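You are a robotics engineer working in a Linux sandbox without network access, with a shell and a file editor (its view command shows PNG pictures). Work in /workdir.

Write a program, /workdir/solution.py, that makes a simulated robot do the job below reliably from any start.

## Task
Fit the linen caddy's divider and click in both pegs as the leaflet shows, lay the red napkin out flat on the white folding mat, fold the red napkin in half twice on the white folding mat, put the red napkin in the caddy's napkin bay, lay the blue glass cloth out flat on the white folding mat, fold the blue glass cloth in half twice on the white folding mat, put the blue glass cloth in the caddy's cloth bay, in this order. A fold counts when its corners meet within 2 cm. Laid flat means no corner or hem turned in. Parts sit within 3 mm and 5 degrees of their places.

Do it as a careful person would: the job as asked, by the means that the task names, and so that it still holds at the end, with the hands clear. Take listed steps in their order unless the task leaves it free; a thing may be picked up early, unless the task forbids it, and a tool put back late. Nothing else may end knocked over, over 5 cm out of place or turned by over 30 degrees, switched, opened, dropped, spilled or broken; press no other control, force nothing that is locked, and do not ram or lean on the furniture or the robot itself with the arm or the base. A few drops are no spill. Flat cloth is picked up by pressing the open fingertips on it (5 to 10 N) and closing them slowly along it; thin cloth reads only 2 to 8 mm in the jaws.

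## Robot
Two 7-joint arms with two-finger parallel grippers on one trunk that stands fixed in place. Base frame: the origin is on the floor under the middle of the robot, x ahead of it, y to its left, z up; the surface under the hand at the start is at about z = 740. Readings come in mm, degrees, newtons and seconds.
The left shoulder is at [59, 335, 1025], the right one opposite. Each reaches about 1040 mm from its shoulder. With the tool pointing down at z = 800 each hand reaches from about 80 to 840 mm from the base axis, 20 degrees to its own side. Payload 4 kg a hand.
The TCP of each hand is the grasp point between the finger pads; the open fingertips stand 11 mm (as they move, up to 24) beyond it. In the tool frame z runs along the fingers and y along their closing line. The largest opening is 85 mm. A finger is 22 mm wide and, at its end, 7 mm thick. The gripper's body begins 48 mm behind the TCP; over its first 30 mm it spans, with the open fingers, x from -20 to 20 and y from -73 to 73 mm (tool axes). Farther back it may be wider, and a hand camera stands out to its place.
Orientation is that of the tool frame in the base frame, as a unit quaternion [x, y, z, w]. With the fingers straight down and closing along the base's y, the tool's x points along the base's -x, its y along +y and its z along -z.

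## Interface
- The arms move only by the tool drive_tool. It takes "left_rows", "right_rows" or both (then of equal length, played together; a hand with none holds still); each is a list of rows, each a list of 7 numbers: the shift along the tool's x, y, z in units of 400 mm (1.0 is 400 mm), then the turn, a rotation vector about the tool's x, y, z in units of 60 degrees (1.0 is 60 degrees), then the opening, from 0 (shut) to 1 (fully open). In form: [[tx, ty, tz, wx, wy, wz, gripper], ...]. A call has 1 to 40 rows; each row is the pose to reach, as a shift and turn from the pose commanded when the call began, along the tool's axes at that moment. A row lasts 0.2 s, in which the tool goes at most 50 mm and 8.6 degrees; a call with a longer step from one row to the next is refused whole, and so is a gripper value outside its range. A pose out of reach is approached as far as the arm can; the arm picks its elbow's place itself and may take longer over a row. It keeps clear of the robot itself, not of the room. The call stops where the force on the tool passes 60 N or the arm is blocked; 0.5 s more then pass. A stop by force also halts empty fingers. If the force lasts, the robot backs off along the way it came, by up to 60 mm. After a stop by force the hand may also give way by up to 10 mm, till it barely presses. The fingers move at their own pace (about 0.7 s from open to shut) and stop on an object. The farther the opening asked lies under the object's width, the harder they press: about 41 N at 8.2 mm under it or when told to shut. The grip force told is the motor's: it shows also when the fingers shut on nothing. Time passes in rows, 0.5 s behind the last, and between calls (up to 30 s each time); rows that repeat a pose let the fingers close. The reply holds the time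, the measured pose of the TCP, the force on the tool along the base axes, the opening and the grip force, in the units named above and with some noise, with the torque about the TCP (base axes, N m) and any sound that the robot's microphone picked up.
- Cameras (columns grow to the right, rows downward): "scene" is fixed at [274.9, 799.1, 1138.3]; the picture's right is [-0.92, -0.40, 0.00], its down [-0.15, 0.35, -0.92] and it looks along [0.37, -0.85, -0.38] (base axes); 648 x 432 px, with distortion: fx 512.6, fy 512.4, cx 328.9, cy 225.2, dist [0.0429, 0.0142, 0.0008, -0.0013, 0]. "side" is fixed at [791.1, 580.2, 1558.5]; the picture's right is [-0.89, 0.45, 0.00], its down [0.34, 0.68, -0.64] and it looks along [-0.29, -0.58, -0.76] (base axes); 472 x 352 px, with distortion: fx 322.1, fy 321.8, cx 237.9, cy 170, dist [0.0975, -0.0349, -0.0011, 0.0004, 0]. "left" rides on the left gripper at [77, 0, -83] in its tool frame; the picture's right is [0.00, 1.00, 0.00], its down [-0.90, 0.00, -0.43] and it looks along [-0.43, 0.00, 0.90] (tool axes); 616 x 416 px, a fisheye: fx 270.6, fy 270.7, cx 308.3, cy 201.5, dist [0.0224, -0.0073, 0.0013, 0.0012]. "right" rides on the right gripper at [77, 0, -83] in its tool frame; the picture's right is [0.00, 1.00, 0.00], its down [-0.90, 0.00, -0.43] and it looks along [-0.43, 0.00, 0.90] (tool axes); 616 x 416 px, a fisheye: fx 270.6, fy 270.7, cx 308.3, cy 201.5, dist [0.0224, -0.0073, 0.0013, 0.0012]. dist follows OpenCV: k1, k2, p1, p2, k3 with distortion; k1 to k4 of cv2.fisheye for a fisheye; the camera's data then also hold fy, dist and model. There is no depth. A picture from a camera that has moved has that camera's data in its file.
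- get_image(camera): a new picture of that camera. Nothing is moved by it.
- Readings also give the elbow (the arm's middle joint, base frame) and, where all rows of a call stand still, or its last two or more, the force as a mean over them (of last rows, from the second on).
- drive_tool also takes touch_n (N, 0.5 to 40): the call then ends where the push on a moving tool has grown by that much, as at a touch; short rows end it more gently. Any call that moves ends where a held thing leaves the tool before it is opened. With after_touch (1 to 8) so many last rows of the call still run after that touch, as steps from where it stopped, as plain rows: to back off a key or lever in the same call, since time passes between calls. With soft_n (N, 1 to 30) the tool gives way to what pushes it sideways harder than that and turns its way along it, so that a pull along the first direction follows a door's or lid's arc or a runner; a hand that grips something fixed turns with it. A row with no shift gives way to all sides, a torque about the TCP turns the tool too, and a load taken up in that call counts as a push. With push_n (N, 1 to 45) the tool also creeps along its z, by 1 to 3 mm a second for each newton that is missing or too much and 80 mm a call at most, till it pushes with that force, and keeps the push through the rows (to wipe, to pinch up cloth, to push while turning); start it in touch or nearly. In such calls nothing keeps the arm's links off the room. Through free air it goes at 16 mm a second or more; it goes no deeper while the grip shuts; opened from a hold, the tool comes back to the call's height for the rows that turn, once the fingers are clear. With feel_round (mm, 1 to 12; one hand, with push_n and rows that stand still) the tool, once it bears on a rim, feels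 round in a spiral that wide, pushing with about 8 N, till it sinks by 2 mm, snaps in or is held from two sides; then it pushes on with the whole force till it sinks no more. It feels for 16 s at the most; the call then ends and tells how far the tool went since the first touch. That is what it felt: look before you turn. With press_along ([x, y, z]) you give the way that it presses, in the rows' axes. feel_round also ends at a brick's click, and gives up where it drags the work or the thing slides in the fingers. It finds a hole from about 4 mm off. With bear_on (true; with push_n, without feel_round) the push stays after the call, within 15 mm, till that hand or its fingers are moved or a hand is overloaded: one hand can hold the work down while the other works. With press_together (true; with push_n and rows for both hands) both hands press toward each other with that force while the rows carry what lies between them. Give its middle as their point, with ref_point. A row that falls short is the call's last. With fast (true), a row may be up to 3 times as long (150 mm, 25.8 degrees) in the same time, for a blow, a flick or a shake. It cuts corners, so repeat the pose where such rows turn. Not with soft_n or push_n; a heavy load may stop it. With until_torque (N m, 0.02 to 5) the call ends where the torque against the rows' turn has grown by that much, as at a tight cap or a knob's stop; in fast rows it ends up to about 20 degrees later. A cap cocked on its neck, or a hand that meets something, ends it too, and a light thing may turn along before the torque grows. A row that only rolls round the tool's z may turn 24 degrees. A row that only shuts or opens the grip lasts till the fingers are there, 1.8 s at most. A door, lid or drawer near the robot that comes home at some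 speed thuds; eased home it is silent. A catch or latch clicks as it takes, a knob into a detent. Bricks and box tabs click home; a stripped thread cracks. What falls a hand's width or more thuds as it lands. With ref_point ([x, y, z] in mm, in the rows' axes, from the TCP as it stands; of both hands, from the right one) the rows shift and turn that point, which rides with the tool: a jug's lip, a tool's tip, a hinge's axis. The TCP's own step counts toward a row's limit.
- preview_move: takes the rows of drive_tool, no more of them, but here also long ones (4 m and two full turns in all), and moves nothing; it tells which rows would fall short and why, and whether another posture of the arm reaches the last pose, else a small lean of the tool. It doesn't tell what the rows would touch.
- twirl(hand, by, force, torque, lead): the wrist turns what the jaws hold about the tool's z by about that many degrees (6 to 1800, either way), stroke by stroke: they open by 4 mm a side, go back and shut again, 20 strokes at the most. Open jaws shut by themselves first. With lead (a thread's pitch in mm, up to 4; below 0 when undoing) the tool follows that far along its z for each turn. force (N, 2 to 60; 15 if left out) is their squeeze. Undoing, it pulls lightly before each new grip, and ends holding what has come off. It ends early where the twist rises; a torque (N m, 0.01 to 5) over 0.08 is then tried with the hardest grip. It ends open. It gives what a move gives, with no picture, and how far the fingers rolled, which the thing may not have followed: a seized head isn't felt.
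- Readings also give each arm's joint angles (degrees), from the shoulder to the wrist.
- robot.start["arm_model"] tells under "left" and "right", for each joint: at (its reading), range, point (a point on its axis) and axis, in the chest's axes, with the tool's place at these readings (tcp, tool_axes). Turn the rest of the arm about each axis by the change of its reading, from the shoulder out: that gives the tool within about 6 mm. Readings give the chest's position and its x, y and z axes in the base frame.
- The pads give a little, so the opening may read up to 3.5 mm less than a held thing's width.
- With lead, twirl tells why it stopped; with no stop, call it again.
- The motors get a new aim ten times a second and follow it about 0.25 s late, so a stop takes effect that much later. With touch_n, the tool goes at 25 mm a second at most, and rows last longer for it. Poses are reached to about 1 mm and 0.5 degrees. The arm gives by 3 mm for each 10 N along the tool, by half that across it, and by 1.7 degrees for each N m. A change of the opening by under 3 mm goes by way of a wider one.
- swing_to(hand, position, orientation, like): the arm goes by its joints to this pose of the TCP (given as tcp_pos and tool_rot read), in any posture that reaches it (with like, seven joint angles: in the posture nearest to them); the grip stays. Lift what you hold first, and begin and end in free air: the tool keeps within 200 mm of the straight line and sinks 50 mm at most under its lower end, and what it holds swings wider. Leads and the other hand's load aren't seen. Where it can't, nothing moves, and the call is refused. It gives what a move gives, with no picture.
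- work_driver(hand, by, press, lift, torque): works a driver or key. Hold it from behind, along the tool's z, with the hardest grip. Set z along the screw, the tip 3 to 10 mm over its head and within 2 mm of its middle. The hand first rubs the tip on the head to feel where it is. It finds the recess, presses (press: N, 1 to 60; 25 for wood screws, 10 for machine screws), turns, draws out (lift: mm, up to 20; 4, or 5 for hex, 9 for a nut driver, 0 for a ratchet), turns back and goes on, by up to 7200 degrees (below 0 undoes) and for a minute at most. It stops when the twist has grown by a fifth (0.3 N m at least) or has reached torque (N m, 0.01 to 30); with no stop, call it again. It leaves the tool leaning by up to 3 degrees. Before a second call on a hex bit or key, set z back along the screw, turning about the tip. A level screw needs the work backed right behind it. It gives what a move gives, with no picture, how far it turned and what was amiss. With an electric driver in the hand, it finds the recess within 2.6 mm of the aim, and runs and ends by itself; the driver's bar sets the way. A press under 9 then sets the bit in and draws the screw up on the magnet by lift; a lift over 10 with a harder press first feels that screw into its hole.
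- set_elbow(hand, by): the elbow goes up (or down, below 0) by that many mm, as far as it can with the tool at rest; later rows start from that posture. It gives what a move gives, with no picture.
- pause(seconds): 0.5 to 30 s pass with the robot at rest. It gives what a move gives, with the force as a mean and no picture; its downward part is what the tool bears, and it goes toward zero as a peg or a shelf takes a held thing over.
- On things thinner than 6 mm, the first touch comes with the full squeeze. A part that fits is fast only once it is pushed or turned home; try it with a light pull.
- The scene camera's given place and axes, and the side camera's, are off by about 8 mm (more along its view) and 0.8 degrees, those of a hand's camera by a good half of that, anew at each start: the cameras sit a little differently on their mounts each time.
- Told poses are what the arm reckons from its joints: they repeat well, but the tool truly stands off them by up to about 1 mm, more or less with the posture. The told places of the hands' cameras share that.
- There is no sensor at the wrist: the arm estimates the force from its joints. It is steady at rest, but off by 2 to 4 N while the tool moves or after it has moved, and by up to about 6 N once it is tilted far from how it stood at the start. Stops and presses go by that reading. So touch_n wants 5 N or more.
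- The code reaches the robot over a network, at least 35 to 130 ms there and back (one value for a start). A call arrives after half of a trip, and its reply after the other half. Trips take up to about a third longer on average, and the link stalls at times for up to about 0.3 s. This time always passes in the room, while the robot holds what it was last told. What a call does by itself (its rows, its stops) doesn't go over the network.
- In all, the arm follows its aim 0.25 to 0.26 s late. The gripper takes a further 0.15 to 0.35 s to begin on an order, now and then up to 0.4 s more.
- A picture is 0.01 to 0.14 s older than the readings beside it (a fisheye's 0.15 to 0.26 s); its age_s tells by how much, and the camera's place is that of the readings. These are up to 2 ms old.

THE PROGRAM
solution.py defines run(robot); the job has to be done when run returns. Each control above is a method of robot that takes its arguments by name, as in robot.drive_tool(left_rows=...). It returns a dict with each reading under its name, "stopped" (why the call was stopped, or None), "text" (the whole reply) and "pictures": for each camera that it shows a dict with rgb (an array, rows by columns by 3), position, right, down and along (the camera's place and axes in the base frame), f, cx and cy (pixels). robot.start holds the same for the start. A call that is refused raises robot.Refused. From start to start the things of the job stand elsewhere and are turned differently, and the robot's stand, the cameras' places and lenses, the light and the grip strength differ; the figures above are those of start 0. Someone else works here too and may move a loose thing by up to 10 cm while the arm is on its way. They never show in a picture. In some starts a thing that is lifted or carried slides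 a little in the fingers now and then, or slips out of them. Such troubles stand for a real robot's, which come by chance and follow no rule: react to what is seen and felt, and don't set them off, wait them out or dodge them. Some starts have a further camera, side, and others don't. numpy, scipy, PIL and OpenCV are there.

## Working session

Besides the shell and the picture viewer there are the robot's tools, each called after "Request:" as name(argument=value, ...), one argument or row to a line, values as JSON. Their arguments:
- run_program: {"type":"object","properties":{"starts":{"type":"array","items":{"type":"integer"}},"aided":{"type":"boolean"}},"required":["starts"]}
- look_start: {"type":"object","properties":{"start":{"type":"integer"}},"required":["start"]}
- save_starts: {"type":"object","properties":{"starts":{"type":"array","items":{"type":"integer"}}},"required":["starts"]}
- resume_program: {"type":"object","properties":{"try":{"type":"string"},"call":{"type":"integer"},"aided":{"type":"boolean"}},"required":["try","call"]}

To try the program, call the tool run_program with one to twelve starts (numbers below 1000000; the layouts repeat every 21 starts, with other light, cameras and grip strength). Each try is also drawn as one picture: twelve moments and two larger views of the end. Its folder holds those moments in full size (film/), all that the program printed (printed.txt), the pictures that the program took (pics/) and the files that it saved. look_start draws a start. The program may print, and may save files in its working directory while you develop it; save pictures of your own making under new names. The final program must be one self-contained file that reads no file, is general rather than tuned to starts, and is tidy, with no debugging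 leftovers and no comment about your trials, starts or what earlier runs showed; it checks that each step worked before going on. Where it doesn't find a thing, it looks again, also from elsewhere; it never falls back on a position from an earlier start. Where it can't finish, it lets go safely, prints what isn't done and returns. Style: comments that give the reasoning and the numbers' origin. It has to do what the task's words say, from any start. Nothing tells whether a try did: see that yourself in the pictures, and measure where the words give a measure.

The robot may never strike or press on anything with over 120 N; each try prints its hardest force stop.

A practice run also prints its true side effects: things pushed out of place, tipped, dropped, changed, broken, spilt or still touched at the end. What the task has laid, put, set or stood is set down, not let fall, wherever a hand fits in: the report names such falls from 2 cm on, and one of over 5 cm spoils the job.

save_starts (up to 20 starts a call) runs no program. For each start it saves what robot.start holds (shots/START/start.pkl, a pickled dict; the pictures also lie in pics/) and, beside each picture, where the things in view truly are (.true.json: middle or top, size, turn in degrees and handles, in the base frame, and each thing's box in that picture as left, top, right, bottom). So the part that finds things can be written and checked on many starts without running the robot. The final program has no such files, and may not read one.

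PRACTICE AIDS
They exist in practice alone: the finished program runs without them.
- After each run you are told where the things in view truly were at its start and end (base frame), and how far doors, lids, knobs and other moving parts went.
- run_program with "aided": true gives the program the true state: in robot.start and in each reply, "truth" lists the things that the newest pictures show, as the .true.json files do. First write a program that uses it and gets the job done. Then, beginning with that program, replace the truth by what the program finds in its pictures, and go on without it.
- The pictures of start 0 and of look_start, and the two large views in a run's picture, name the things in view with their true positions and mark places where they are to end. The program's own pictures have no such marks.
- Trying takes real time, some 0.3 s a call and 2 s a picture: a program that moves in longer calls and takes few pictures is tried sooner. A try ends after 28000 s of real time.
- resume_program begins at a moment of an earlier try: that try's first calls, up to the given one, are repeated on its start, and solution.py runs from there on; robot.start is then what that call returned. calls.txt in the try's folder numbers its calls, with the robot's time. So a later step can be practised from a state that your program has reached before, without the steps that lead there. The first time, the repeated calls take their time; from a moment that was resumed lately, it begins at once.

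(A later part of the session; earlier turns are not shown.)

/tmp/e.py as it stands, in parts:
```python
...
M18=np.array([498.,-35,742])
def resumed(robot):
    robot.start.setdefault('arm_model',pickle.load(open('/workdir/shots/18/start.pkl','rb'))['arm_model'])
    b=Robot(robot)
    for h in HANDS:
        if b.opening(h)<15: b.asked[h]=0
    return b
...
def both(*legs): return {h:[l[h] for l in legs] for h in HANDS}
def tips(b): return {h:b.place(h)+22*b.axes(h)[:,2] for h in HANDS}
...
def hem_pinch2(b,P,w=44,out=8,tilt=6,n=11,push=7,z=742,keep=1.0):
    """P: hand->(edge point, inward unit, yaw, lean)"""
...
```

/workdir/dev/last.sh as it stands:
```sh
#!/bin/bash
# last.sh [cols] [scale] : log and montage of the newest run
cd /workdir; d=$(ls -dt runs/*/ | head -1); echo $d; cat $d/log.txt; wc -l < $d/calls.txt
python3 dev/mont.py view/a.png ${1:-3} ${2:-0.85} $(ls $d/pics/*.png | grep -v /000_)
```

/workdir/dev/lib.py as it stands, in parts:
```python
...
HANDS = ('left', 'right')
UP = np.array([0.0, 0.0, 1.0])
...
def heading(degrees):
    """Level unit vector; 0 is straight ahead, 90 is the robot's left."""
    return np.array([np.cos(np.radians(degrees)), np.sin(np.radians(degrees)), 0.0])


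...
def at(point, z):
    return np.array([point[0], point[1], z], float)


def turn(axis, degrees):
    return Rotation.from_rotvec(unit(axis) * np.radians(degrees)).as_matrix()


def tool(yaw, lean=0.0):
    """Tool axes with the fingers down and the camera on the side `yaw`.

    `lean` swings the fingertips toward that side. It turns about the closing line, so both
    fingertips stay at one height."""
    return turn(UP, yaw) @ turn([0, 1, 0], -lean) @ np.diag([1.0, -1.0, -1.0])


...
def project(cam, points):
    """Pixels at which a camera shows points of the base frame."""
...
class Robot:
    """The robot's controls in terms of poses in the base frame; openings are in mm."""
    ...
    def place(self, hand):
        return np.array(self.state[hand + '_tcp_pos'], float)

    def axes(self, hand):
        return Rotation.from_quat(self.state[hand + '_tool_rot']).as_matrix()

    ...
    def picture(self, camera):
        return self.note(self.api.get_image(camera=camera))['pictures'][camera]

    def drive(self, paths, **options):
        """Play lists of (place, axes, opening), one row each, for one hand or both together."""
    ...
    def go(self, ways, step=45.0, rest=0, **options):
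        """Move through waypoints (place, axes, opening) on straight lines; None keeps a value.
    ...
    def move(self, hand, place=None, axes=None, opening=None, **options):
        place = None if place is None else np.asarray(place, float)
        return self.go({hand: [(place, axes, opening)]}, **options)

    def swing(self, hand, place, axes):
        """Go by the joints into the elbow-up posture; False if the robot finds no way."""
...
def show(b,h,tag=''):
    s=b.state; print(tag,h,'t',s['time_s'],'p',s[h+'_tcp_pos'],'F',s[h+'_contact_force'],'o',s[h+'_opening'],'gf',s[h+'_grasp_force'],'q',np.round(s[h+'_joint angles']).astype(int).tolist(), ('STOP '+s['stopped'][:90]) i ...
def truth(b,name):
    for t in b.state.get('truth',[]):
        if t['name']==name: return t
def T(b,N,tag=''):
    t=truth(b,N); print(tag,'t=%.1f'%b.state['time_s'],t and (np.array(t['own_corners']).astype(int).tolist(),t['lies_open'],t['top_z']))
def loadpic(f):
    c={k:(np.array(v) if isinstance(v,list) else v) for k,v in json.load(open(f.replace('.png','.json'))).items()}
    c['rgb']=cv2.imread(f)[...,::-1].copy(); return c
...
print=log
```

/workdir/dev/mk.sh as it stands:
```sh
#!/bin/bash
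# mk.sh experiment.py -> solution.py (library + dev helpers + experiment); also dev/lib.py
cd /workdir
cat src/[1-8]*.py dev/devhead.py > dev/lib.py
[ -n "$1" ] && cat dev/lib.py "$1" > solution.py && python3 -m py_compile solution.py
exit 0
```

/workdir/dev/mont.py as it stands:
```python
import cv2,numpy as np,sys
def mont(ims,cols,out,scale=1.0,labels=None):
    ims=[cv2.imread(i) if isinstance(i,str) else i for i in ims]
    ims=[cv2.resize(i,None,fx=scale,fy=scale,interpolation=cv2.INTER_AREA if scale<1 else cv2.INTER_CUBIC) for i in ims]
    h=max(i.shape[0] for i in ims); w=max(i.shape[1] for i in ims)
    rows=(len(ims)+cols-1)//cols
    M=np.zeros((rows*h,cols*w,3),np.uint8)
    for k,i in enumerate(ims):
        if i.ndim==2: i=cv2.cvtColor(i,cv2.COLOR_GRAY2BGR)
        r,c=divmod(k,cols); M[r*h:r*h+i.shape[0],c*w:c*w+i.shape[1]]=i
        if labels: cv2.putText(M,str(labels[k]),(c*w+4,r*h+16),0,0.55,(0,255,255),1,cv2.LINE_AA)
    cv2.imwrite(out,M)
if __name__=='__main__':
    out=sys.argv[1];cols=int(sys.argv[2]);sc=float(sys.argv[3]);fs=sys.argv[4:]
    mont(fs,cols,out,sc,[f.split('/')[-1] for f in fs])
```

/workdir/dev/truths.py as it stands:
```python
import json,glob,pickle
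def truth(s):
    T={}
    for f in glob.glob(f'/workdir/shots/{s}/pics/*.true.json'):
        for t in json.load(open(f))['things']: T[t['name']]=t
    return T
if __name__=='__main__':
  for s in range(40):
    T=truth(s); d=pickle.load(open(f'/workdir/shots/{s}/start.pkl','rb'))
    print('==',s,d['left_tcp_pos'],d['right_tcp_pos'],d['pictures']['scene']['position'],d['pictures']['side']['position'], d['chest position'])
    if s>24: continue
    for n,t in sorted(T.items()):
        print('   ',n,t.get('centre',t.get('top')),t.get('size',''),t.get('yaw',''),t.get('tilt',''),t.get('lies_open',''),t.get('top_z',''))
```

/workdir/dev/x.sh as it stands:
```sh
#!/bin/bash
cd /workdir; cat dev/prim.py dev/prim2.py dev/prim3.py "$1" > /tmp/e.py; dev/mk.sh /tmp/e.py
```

View /workdir/view/a.png

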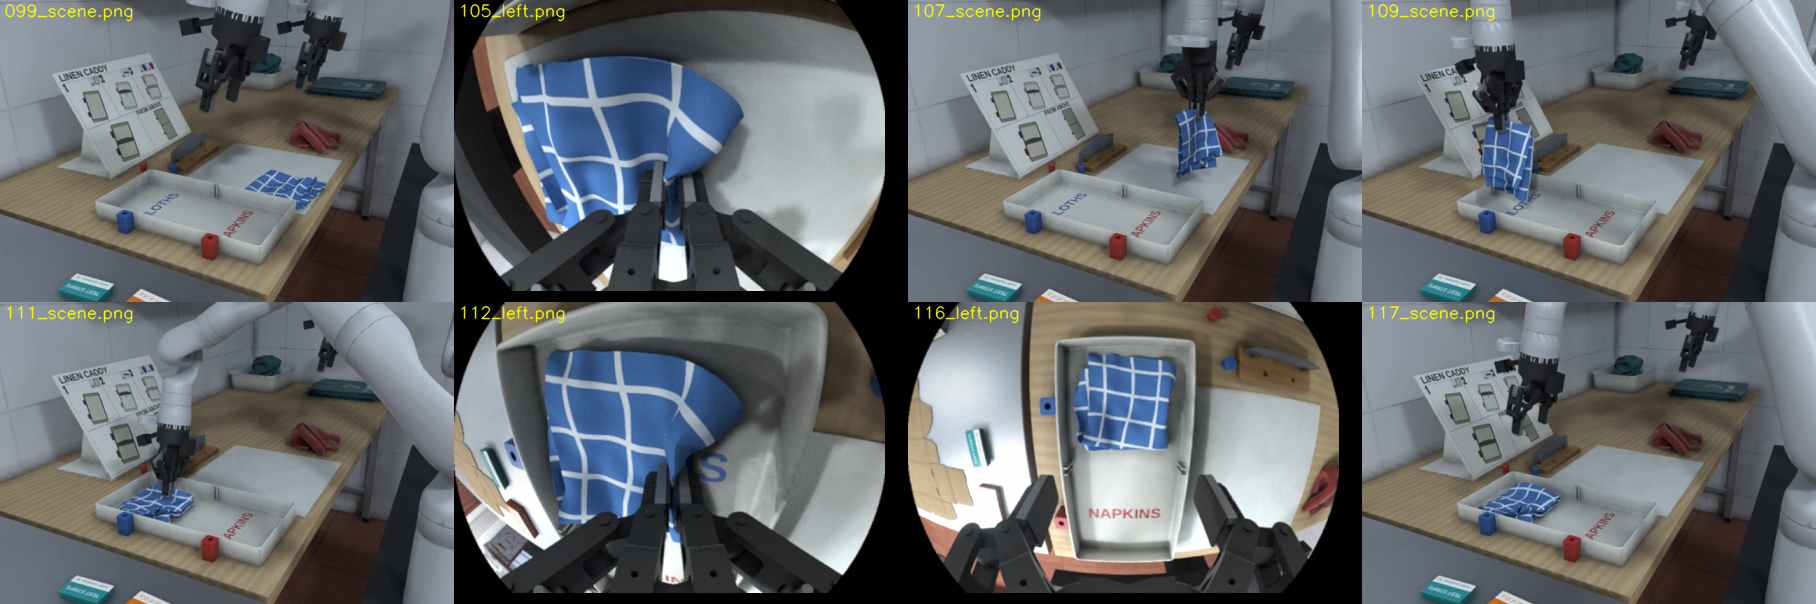

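```bash
cd /workdir; cat > dev/e17.py <<'E'
def run(robot):
    t0=time.time()
    b=resumed(robot); b.N=N='blue glass cloth'; m=M18; h='left'
    b.move('right',[420,-300,1000])
    p=np.array([392,122,742.]); u=heading(-93); bay=np.array([636,253,744.]); off=np.array([-17.,0,0])
    b.move(h,[400,100,900],tool(-3,0))
    hem_pinch2(b,{h:(p,u,-3,0)},w=48,out=8,tilt=6); T(b,N); b.picture(h)
    q=b.place(h); R=tool(-3,0)
    b.go({h:[(q+u*20+UP*50,R,None),(q+u*40+UP*110,R,None),(q+u*40+UP*190,R,None)]},step=25,rest=2); T(b,N,'hang'); show(b,h); b.picture('scene')
    way=np.array([0,1.,0]); c=bay+off
    b.go({h:[(at(c-way*40,q[2]+190),R,None)]},step=30,rest=2); T(b,N,'above'); show(b,h); b.picture('scene')
    R2=turn(np.cross(UP,way),15)@R
    b.go({h:[(at(c-way*45,744+115+22),R,None),(at(c-way*0,744+85+22),R2,None),(at(c+way*32,744+40+22),R2,None),(at(c+way*36,744+16+22),R2,None)]},step=15,rest=1); T(b,N,'down'); show(b,h); b.picture('scene'); b.picture(h)
    P=b.place(h); g=22
    b.drive({h:[(P+way*k*g/8,R2,g) for k in (0,1,2,3,4,4)]}); T(b,N,'open')
    b.go({h:[(P+way*28+UP*2,None,None),(P+way*28+UP*60,None,None)]},step=12)
    b.move(h,at(bay+[-40,0,0],950),tool(0,12),85,rest=1); T(b,N,'end'); b.picture(h); b.picture('scene'); print(truth(b,N)); print(time.time()-t0)
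E
dev/x.sh dev/e17.py
```

```text
(no output)
```

Request:
resume_program(
  try="019_start2",
  call=72,
  aided=true,
)

```text
start 2: the program ran to its end; ended at 194 s after 17 calls; force stops 0; side effects: none; picture: runs/021_start2/film.png
truly, at the start (base frame, mm): caddy divider middle [738.0, -37.0, 779.0], turned -89.0 degrees; red marker peg middle [790.0, 111.0, 754.0], turned -141.0 degrees; blue marker peg middle [710.0, 88.0, 754.0], turned 102.0 degrees; red napkin middle [448.0, -328.0, 759.0], its own corners [[470.0, -340.0, 741.0], [372.0, -248.0, 741.0], [367.0, -292.0, 741.0], [442.0, -377.0, 741.0]], 25% lying open; white folding mat top [497.0, -35.0, 742.0], turned 90.0 degrees; caddy's napkin bay top [439.0, 253.0, 744.0], turned 90.0 degrees; blue glass cloth middle [591.0, -462.0, 762.0], its own corners [[521.0, -461.0, 743.0], [560.0, -524.0, 741.0], [642.0, -514.0, 741.0], [577.0, -440.0, 741.0]], 23% lying open; caddy's cloth bay top [635.0, 253.0, 744.0], turned 90.0 degrees; descaler carton middle [439.0, 540.0, 749.0], turned -4.0 degrees; brown mailer right inner wall middle [462.0, 652.0, 741.0], turned to 0.0 degrees (shut 90.0, open 0.0); brown mailer right wall top middle [462.0, 689.0, 741.0], turned to 0.0 degrees (shut 90.0, open 0.0); test strip case middle [564.0, 545.0, 748.0], turned 5.0 degrees; brown mailer right outer wall middle [462.0, 727.0, 741.0], turned to -0.0 degrees (shut 90.0, open 0.0); brown mailer right front ear middle [375.0, 741.0, 741.0], turned to -0.0 degrees (shut 90.0, open 0.0); brown mailer right back ear middle [549.0, 741.0, 741.0], turned to 0.0 degrees (shut 90.0, open 0.0); brown mailer right lid wing middle [637.0, 747.0, 741.0], turned to 0.0 degrees (shut 90.0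, open 0.0)
truly, at the end (base frame, mm): caddy divider middle [738.0, -37.0, 779.0], turned -89.0 degrees; red marker peg middle [790.0, 111.0, 754.0], turned -141.0 degrees; blue marker peg middle [710.0, 88.0, 754.0], turned 102.0 degrees; red napkin middle [448.0, -328.0, 759.0], its own corners [[470.0, -340.0, 741.0], [372.0, -248.0, 741.0], [367.0, -292.0, 741.0], [442.0, -377.0, 741.0]], 25% lying open; white folding mat top [497.0, -35.0, 742.0], turned 90.0 degrees; caddy's napkin bay top [440.0, 253.0, 744.0], turned 90.0 degrees; blue glass cloth middle [625.0, 259.0, 759.0], its own corners [[572.0, 319.0, 745.0], [558.0, 303.0, 758.0], [569.0, 311.0, 745.0], [592.0, 303.0, 753.0]], 19% lying open; caddy's cloth bay top [636.0, 253.0, 744.0], turned 90.0 degrees; linen caddy middle [538.0, 266.0, 760.0], turned 0.0 degrees; test strip case middle [564.0, 545.0, 748.0], turned 5.0 degrees; parts holder middle [721.0, -37.0, 754.0], turned -89.0 degrees; descaler carton middle [439.0, 540.0, 749.0], turned -4.0 degrees
truly, parts that move: brown mailer right inner wall turns from 90 (shut) to 0 (open) degrees: 0 at the start, 0 to 0 on the way, 0 at the end; brown mailer right wall top turns from 90 (shut) to 0 (open) degrees: 0 at the start, 0 to 0 on the way, 0 at the end; brown mailer right outer wall turns from 90 (shut) to 0 (open) degrees: -0 at the start, -0 to -0 on the way, -0 at the end; brown mailer right front ear turns from 90 (shut) to 0 (open) degrees: -0 at the start, -0 to -0 on the way, -0 at the end; brown mailer right back ear turns from 90 (shut) to 0 (open) degrees: 0 at the start, 0 to 0 on the way, 0 at the end; brown mailer right lid wing turns from 90 (shut) to 0 (open) degrees: 0 at the start, 0 to 0 on the way, 0 at the end
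```

```bash
cd /workdir; dev/last.sh 4 0.7
```

```text
runs/021_start2/
left slack 30.10294991547692
pinch dt 4.1 left t 178.3 p [392.9, 84.2, 769.5] F [2.1, 3.6, 7.2] o 4.9 gf 44.9 q [40, 38, 10, 117, -27, 26, -4] 
 t=178.3 ([[357, 105, 756], [341, 93, 759], [355, 105, 757], [361, 106, 755]], 0.24, 770.0)
hang t=181.3 ([[344, 57, 936], [331, 42, 941], [339, 56, 941], [361, 69, 930]], 0.11, 961.0)
 left t 181.3 p [388.1, 42.6, 956.5] F [0.5, -0.3, 1.0] o 4.5 gf 45.1 q [58, 23, 24, 97, -11, 63, -27] 
above t=184.3 ([[575, 228, 941], [563, 213, 945], [570, 226, 945], [593, 240, 935]], 0.1, 966.0)
 left t 184.3 p [619.5, 212.8, 961.2] F [-0.4, -0.4, -0.4] o 4.5 gf 45.1 q [25, 40, 26, 66, -17, 76, 2] 
down t=188.3 ([[576, 299, 757], [562, 289, 770], [571, 301, 762], [591, 299, 754]], 0.18, 782.0)
 left t 188.3 p [617.9, 288.7, 781.8] F [-0.9, -0.2, 0.9] o 4.5 gf 44.9 q [4, 51, 14, 82, -32, 54, 29] 
open t=190.1 ([[574, 317, 750], [558, 299, 760], [569, 309, 750], [592, 302, 753]], 0.18, 787.0)
end t=193.9 ([[572, 319, 745], [558, 303, 758], [569, 311, 745], [592, 303, 753]], 0.19, 783.0)
{'name': 'blue glass cloth', 'centre': [625.0, 259.0, 759.0], 'corners': [[558.0, 303.0, 758.0], [556.0, 205.0, 754.0], [695.0, 212.0, 745.0], [664.0, 334.0, 772.0]], 'top_z': 783.0, 'own_corners': [[572.0, 319.0, 745.0], [558.0, 303.0, 758.0], [569.0, 311.0, 745.0], [592.0, 303.0, 753.0]], 'lies_open': 0.19}
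69.38331365585327
89
```

View /workdir/view/a.png

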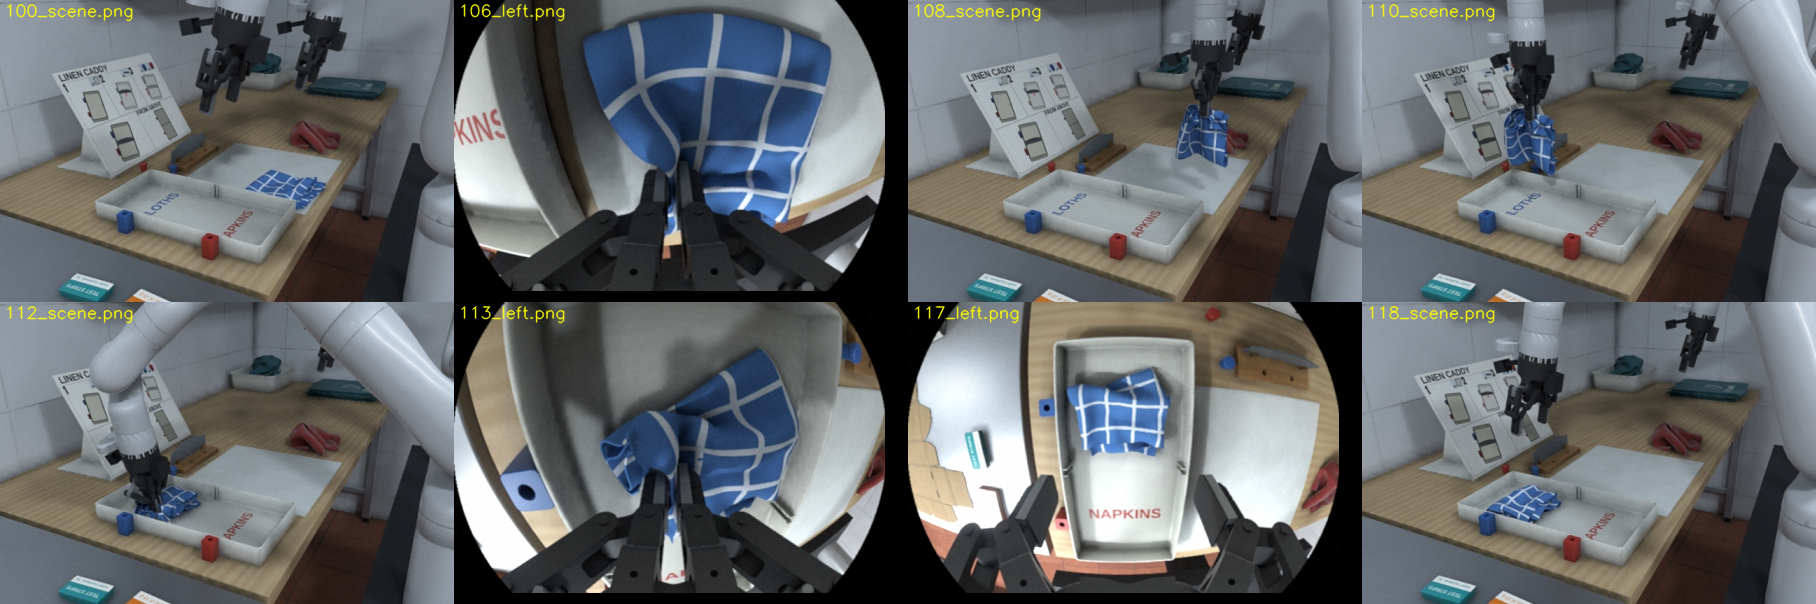

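```bash
cd /workdir; cat > dev/e18.py <<'E'
def run(robot):
    t0=time.time()
    b=resumed(robot); b.N=N='blue glass cloth'; m=M18
    u=heading(-5); e=np.cross(UP,u); bay=np.array([636,253,744.]); a=-5; L=14
    pl=np.array([338,100,742.]); pr=np.array([325,14,742.])
    b.go({'left':[(at(pl+[0,60,0],900),tool(a+90,-L),None)],'right':[(at(pr-[0,60,0],900),tool(a-90,-L),None)]})
    hem_pinch2(b,{'left':(pl,u,a+90,-L),'right':(pr,u,a-90,-L)},w=48,out=8,tilt=6); T(b,N); b.picture('left')
    P=tips(b); gap=np.linalg.norm(P['left']-P['right']); c0=(P['left']+P['right'])/2; print(gap)
    def leg(c,z,pitch=0,lr=L,a=0):
        out={}
        for h,s,l in (('left',1,L),('right',-1,lr)):
            R=turn([0,1,0],-pitch)@tool(a+s*90,-l); out[h]=(at(c+s*heading(a+90)*gap/2,z)-22*R[:,2],R,None)
        return out
    b.go(both(leg(c0+u*20,792,a=a),leg(c0+u*40,850),leg(c0+u*40,930)),step=25,rest=2); T(b,N,'hang'); b.picture('scene')
    way=np.array([-1.,0,0])
    b.go(both(leg(bay-way*45,930,15,25)),step=30,rest=2); T(b,N,'above'); b.picture('scene')
    b.go(both(leg(bay-way*50,744+120,15,25),leg(bay,744+88,15,25),leg(bay+way*32,744+40,15,25),leg(bay+way*36,744+16,15,25)),step=15,rest=1); T(b,N,'down'); show(b,'left'); show(b,'right'); b.picture('scene'); b.picture('left')
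    P={h:b.place(h) for h in HANDS}; g=22
    b.drive({h:[(P[h]+way*k*g/8,b.axes(h),g) for k in (0,1,2,3,4,4)] for h in HANDS}); T(b,N,'open')
    b.go({h:[(P[h]+way*30+UP*2,None,None),(P[h]+way*30+UP*70,None,None)] for h in HANDS},step=12)
    b.go({'left':[(at(bay+[-40,0,0],950),tool(0,12),85)],'right':[(np.array([450,-100,950.]),None,None)]},rest=1); T(b,N,'end'); b.picture('left'); b.picture('scene'); print(truth(b,N)); print(time.time()-t0)
E
dev/x.sh dev/e18.py
```

```text
(no output)
```

Request:
resume_program(
  try="019_start2",
  call=72,
  aided=true,
)

```text
start 2: the program ran to its end; ended at 193 s after 16 calls; force stops 0; side effects: none; picture: runs/022_start2/film.png
truly, at the start (base frame, mm): caddy divider middle [738.0, -37.0, 779.0], turned -89.0 degrees; red marker peg middle [790.0, 111.0, 754.0], turned -141.0 degrees; blue marker peg middle [710.0, 88.0, 754.0], turned 102.0 degrees; red napkin middle [448.0, -328.0, 759.0], its own corners [[470.0, -340.0, 741.0], [372.0, -248.0, 741.0], [367.0, -292.0, 741.0], [442.0, -377.0, 741.0]], 25% lying open; white folding mat top [497.0, -35.0, 742.0], turned 90.0 degrees; caddy's napkin bay top [439.0, 253.0, 744.0], turned 90.0 degrees; blue glass cloth middle [591.0, -462.0, 762.0], its own corners [[521.0, -461.0, 743.0], [560.0, -524.0, 741.0], [642.0, -514.0, 741.0], [577.0, -440.0, 741.0]], 23% lying open; caddy's cloth bay top [635.0, 253.0, 744.0], turned 90.0 degrees; descaler carton middle [439.0, 540.0, 749.0], turned -4.0 degrees; brown mailer right inner wall middle [462.0, 652.0, 741.0], turned to 0.0 degrees (shut 90.0, open 0.0); brown mailer right wall top middle [462.0, 689.0, 741.0], turned to 0.0 degrees (shut 90.0, open 0.0); test strip case middle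 [564.0, 545.0, 748.0], turned 5.0 degrees; brown mailer right outer wall middle [462.0, 727.0, 741.0], turned to -0.0 degrees (shut 90.0, open 0.0); brown mailer right front ear middle [375.0, 741.0, 741.0], turned to -0.0 degrees (shut 90.0, open 0.0); brown mailer right back ear middle [549.0, 741.0, 741.0], turned to 0.0 degrees (shut 90.0, open 0.0); brown mailer right lid wing middle [637.0, 747.0, 741.0], turned to 0.0 degrees (shut 90.0, open 0.0)
truly, at the end (base frame, mm): caddy divider middle [738.0, -37.0, 779.0], turned -89.0 degrees; red marker peg middle [790.0, 111.0, 754.0], turned -141.0 degrees; blue marker peg middle [710.0, 88.0, 754.0], turned 102.0 degrees; red napkin middle [448.0, -328.0, 759.0], its own corners [[470.0, -340.0, 741.0], [372.0, -248.0, 741.0], [367.0, -292.0, 741.0], [442.0, -377.0, 741.0]], 25% lying open; white folding mat top [497.0, -35.0, 742.0], turned 90.0 degrees; caddy's napkin bay top [440.0, 253.0, 744.0], turned 90.0 degrees; blue glass cloth middle [628.0, 264.0, 752.0], its own corners [[553.0, 329.0, 759.0], [561.0, 304.0, 746.0], [563.0, 313.0, 747.0], [565.0, 319.0, 753.0]], 25% lying open; caddy's cloth bay top [636.0, 253.0, 744.0], turned 90.0 degrees; linen caddy middle [538.0, 265.0, 760.0], turned 0.0 degrees; parts holder middle [721.0, -37.0, 754.0], turned -89.0 degrees; test strip case middle [564.0, 545.0, 748.0], turned 5.0 degrees; descaler carton middle [439.0, 540.0, 749.0], turned -4.0 degrees
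truly, parts that move: brown mailer right inner wall turns from 90 (shut) to 0 (open) degrees: 0 at the start, 0 to 0 on the way, 0 at the end; brown mailer right wall top turns from 90 (shut) to 0 (open) degrees: 0 at the start, 0 to 0 on the way, 0 at the end; brown mailer right outer wall turns from 90 (shut) to 0 (open) degrees: -0 at the start, -0 to -0 on the way, -0 at the end; brown mailer right front ear turns from 90 (shut) to 0 (open) degrees: -0 at the start, -0 to -0 on the way, -0 at the end; brown mailer right back ear turns from 90 (shut) to 0 (open) degrees: 0 at the start, 0 to 0 on the way, 0 at the end; brown mailer right lid wing turns from 90 (shut) to 0 (open) degrees: 0 at the start, 0 to 0 on the way, 0 at the end
```

```bash
cd /workdir; dev/last.sh 4 0.7
```

```text
runs/022_start2/
left slack -5.407680530855588
right slack -16.246533325701165
pinch dt 3.5 left t 174.7 p [370.8, 92.3, 770.4] F [-7.0, -1.1, 6.5] o 7.7 gf 21.3 q [33, 35, 6, 129, -69, 15, -45] 
pinch dt 3.5 right t 174.7 p [335.5, 17.1, 768.4] F [-32.4, 2.5, 4.0] o 20.3 gf 40.1 q [65, 39, 24, 122, -70, 21, -75] 
 t=174.7 ([[382, 122, 775], [370, 99, 751], [368, 107, 750], [366, 109, 755]], 0.23, 775.0)
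73.2740152657731
hang t=177.7 ([[403, 123, 955], [397, 99, 932], [396, 108, 926], [392, 112, 930]], 0.07, 955.0)
above t=181.2 ([[678, 326, 953], [677, 302, 930], [678, 311, 924], [673, 315, 927]], 0.08, 953.0)
down t=185.0 ([[596, 325, 787], [596, 301, 764], [597, 310, 758], [594, 316, 760]], 0.21, 787.0)
 left t 185.0 p [593.7, 294.8, 781.7] F [-1.9, -0.3, 2.3] o 5.9 gf 14.4 q [9, 44, 21, 105, -61, 34, -31] 
 right t 185.0 p [596.2, 206.6, 779.7] F [-1.6, -0.2, 0.8] o 3.5 gf 12.3 q [55, 62, 29, 68, -60, 38, -89] 
open t=187.2 ([[577, 327, 777], [579, 302, 760], [579, 312, 759], [582, 318, 761]], 0.23, 779.0)
end t=192.5 ([[553, 329, 759], [561, 304, 746], [563, 313, 747], [565, 319, 753]], 0.25, 770.0)
{'name': 'blue glass cloth', 'centre': [628.0, 264.0, 752.0], 'corners': [[553.0, 329.0, 759.0], [572.0, 184.0, 766.0], [708.0, 204.0, 755.0], [698.0, 341.0, 757.0]], 'top_z': 770.0, 'own_corners': [[553.0, 329.0, 759.0], [561.0, 304.0, 746.0], [563.0, 313.0, 747.0], [565.0, 319.0, 753.0]], 'lies_open': 0.25}
77.40141892433167
88
```

View /workdir/view/a.png

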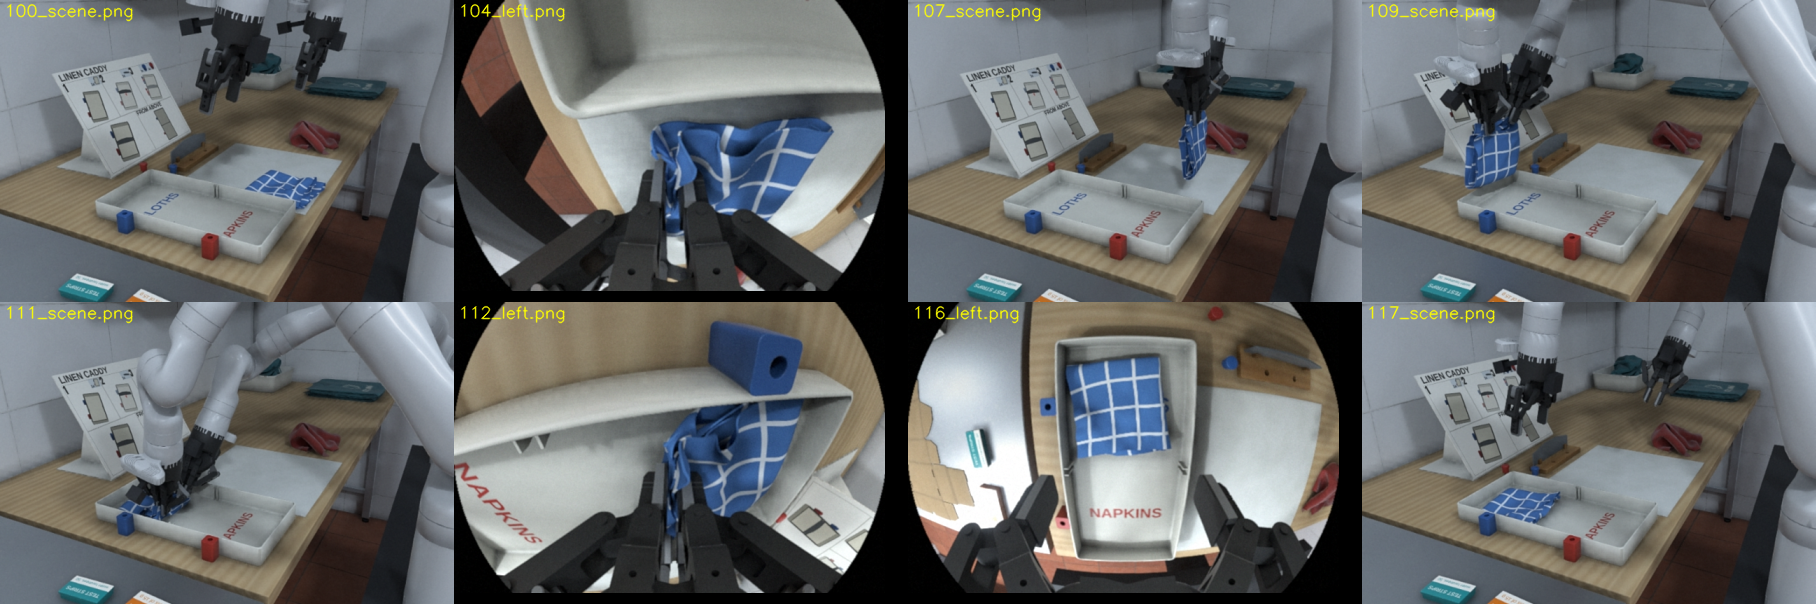

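```bash
cd /workdir
cat > dev/e19.py <<'E'
def run(robot):
    b=Robot(robot); t0=time.time()
    b.swing('left',np.array([480,230,1050.]),tool(0,15)); b.swing('right',np.array([480,-200,1050.]),tool(0,15))
    b.picture('left'); b.picture('right')
    m=np.array(truth(b,'white folding mat')['top']); d=np.array(truth(b,'caddy divider')['centre'])
    pegs=[np.array(truth(b,n+' marker peg')['centre']) for n in ('red','blue')]
    h='right'
    b.go({h:[(at(d+[-60,0,0],900),tool(0,35),None)]}); b.go({h:[(at(d+[-70,0,0],815),tool(0,50),None)]},rest=2); b.picture(h)
    b.go({h:[(at(d+[-70,0,0],900),tool(0,40),None),(at(d+[-20,-100,0],880),tool(60,40),None)]},rest=2); b.picture(h)
    for p in pegs:
        b.go({h:[(at(p+[-20,0,0],900),tool(0,35),None),(at(p+[-20,0,0],830 if p[0]>m[0]+170 else 790),tool(0,35),None)]},rest=2); b.picture(h)
        b.move(h,at(b.place(h),900))
    b.move(h,[480,-250,1000],tool(0,15))
    h='left'
    for p,R in ((m+[39,288,150],tool(0,12)),(m+[39,370,85],tool(0,12)),(m+[39,210,85],tool(0,12)),(m+[137,420,85],tool(0,12)),(m+[-59,420,85],tool(0,12)),(m+[39,330,85],tool(90,40))):
        b.move(h,p,R,rest=2); b.picture(h)
    print(time.time()-t0, b.state['time_s'])
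E
dev/x.sh dev/e19.py
```

```text
(no output)
```

Request:
run_program(
  starts=[0],
  aided=true,
)

```text
start 0: the program ran to its end; ended at 48 s after 28 calls; force stops 0; side effects: none; picture: runs/023_start0/film.png
truly, at the start (base frame, mm): caddy divider middle [737.0, -29.0, 779.0], turned -86.0 degrees; red marker peg middle [802.0, -79.0, 754.0], turned -17.0 degrees; blue marker peg middle [627.0, -157.0, 756.0], turned 151.0 degrees; red napkin middle [448.0, -328.0, 759.0], its own corners [[470.0, -340.0, 741.0], [373.0, -248.0, 741.0], [367.0, -292.0, 741.0], [442.0, -376.0, 741.0]], 25% lying open; white folding mat top [498.0, -35.0, 742.0], turned 90.0 degrees; caddy's napkin bay top [439.0, 253.0, 744.0], turned 90.0 degrees; blue glass cloth middle [591.0, -462.0, 762.0], its own corners [[521.0, -461.0, 743.0], [561.0, -524.0, 741.0], [643.0, -514.0, 741.0], [577.0, -440.0, 741.0]], 23% lying open; caddy's cloth bay top [635.0, 253.0, 744.0], turned 90.0 degrees; linen caddy middle [537.0, 266.0, 760.0], turned 0.0 degrees; parts holder middle [720.0, -30.0, 754.0], turned -86.0 degrees
truly, at the end (base frame, mm): caddy divider middle [737.0, -29.0, 779.0], turned -86.0 degrees; red marker peg middle [802.0, -79.0, 754.0], turned -17.0 degrees; blue marker peg middle [627.0, -157.0, 756.0], turned 151.0 degrees; red napkin middle [448.0, -328.0, 759.0], its own corners [[470.0, -340.0, 741.0], [373.0, -248.0, 741.0], [367.0, -292.0, 741.0], [442.0, -376.0, 741.0]], 25% lying open; white folding mat top [498.0, -35.0, 742.0], turned 90.0 degrees; caddy's napkin bay top [439.0, 253.0, 744.0], turned 90.0 degrees; blue glass cloth middle [591.0, -462.0, 762.0], its own corners [[521.0, -461.0, 743.0], [561.0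, -524.0, 741.0], [643.0, -514.0, 741.0], [577.0, -440.0, 741.0]], 23% lying open; caddy's cloth bay top [635.0, 253.0, 744.0], turned 90.0 degrees; linen caddy middle [537.0, 266.0, 760.0], turned 0.0 degrees; test strip case middle [564.0, 545.0, 748.0], turned 5.0 degrees; descaler carton middle [439.0, 540.0, 749.0], turned -4.0 degrees; brown mailer right inner wall middle [462.0, 652.0, 741.0], turned to 0.0 degrees (shut 90.0, open 0.0); parts holder middle [720.0, -30.0, 754.0], turned -86.0 degrees; brown mailer right wall top middle [462.0, 689.0, 741.0], turned to 0.0 degrees (shut 90.0, open 0.0); brown mailer right outer wall middle [462.0, 727.0, 741.0], turned to -0.0 degrees (shut 90.0, open 0.0); leaflet middle [966.0, 133.0, 873.0], turned -90.0 degrees
truly, parts that move: brown mailer right inner wall turns from 90 (shut) to 0 (open) degrees: 0 at the start, 0 to 0 on the way, 0 at the end; brown mailer right wall top turns from 90 (shut) to 0 (open) degrees: 0 at the start, 0 to 0 on the way, 0 at the end; brown mailer right outer wall turns from 90 (shut) to 0 (open) degrees: -0 at the start, -0 to -0 on the way, -0 at the end; brown mailer right back ear turns from 90 (shut) to 0 (open) degrees: 0 at the start, 0 to 0 on the way, 0 at the end; brown mailer right lid wing turns from 90 (shut) to 0 (open) degrees: 0 at the start, 0 to 0 on the way, 0 at the end; brown mailer right front ear turns from 90 (shut) to 0 (open) degrees: -0 at the start, -0 to -0 on the way, -0 at the end
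```

```bash
cd /workdir; dev/last.sh 3 1
```

```text
runs/023_start0/
41.69049334526062 48.2
28
```

View /workdir/view/a.png

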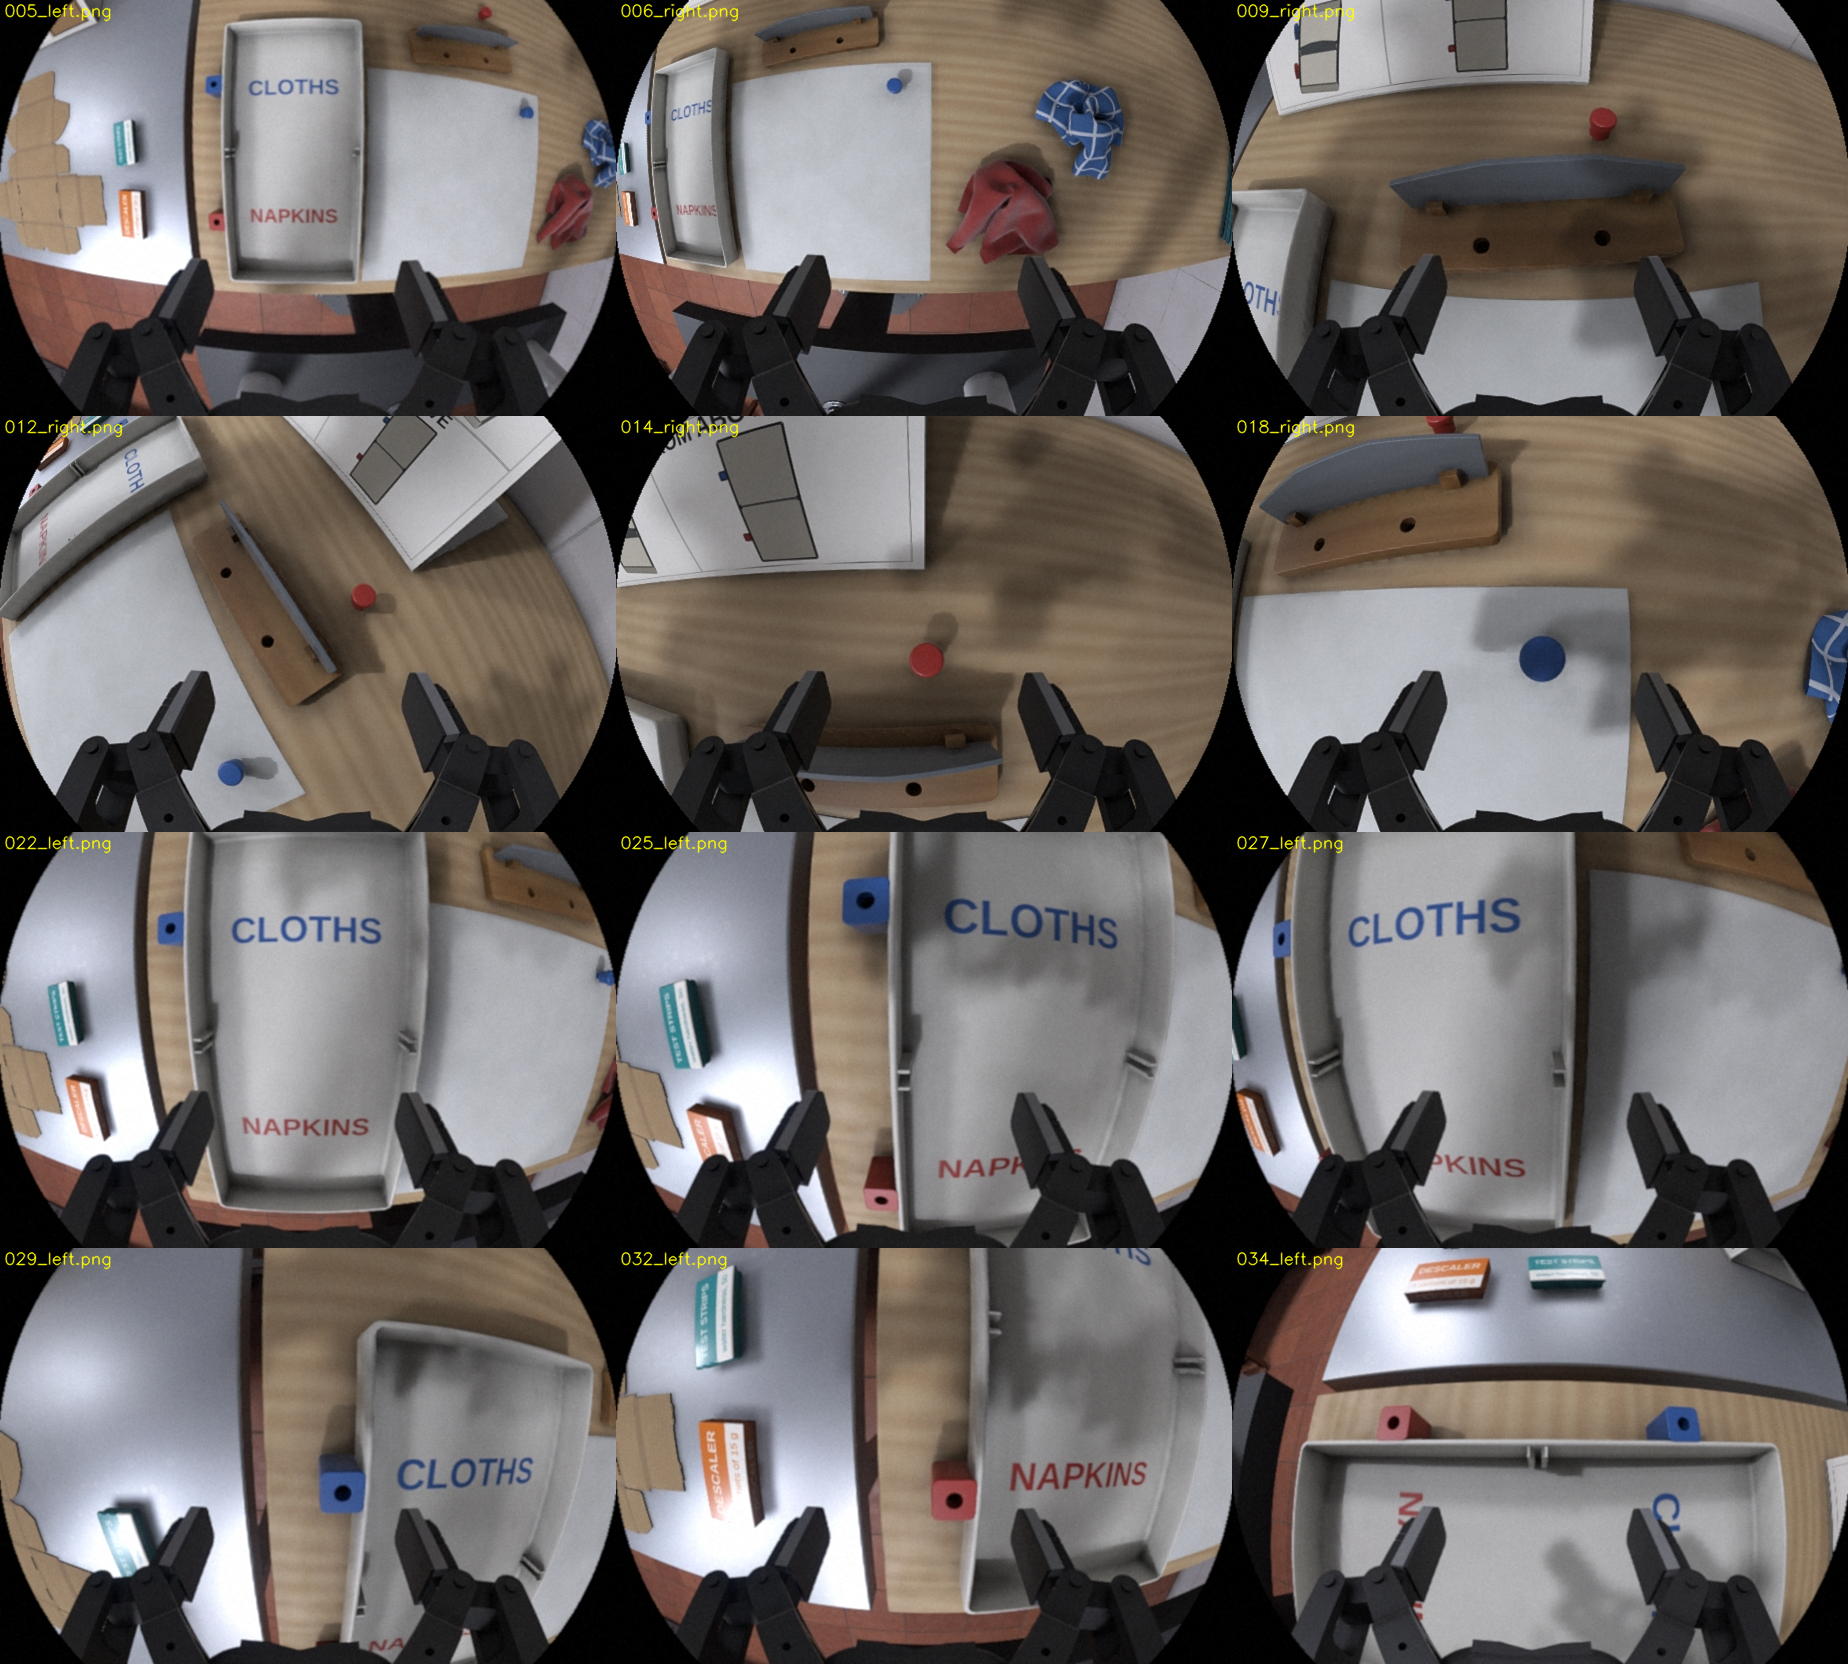

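```bash
cd /workdir; python3 - <<'E'
import sys; sys.path.insert(0,'dev')
from lib import *
P='runs/023_start0/pics/'
def crop(f,x,y,r=30,s=6): 
    i=cv2.imread(f); i=cv2.copyMakeBorder(i,r,r,r,r,0); return cv2.resize(i[y:y+2*r,x:x+2*r],None,fx=s*30/r,fy=s*30/r,interpolation=cv2.INTER_CUBIC)
c15=loadpic('shots/15/pics/000_left.png'); 
from truths import truth as TT
p=TT(15)['red marker peg']; print(p)
ims=[crop(P+'009_right.png',370,122),crop(P+'005_left.png',527,112,15),crop(P+'022_left.png',603,145,15),crop('runs/015_start2/pics/073_left.png',473,270,40),crop('runs/015_start2/pics/073_left.png',585,225,30)]
for cam in ('left','right','scene'):
    c=loadpic('shots/15/pics/000_%s.png'%cam); u=project(c,np.array(p['centre'])).astype(int); print(cam,u)
    if 0<u[0]<600 and 0<u[1]<410: ims.append(crop('shots/15/pics/000_%s.png'%cam,*u,15))
ims+=[crop(P+'025_left.png',288,247),crop(P+'027_left.png',327,243),crop(P+'034_left.png',306,210),crop(P+'027_left.png',92,230),crop(P+'018_right.png',220,65),crop(P+'009_right.png',205,205),crop(P+'029_left.png',342,243)]
while len(ims)%5: ims.append(ims[0]*0)
cv2.imwrite('view/a.png',np.vstack([np.hstack(ims[i:i+5]) for i in range(0,len(ims),5)]))
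E
```

```text
(no output)
```

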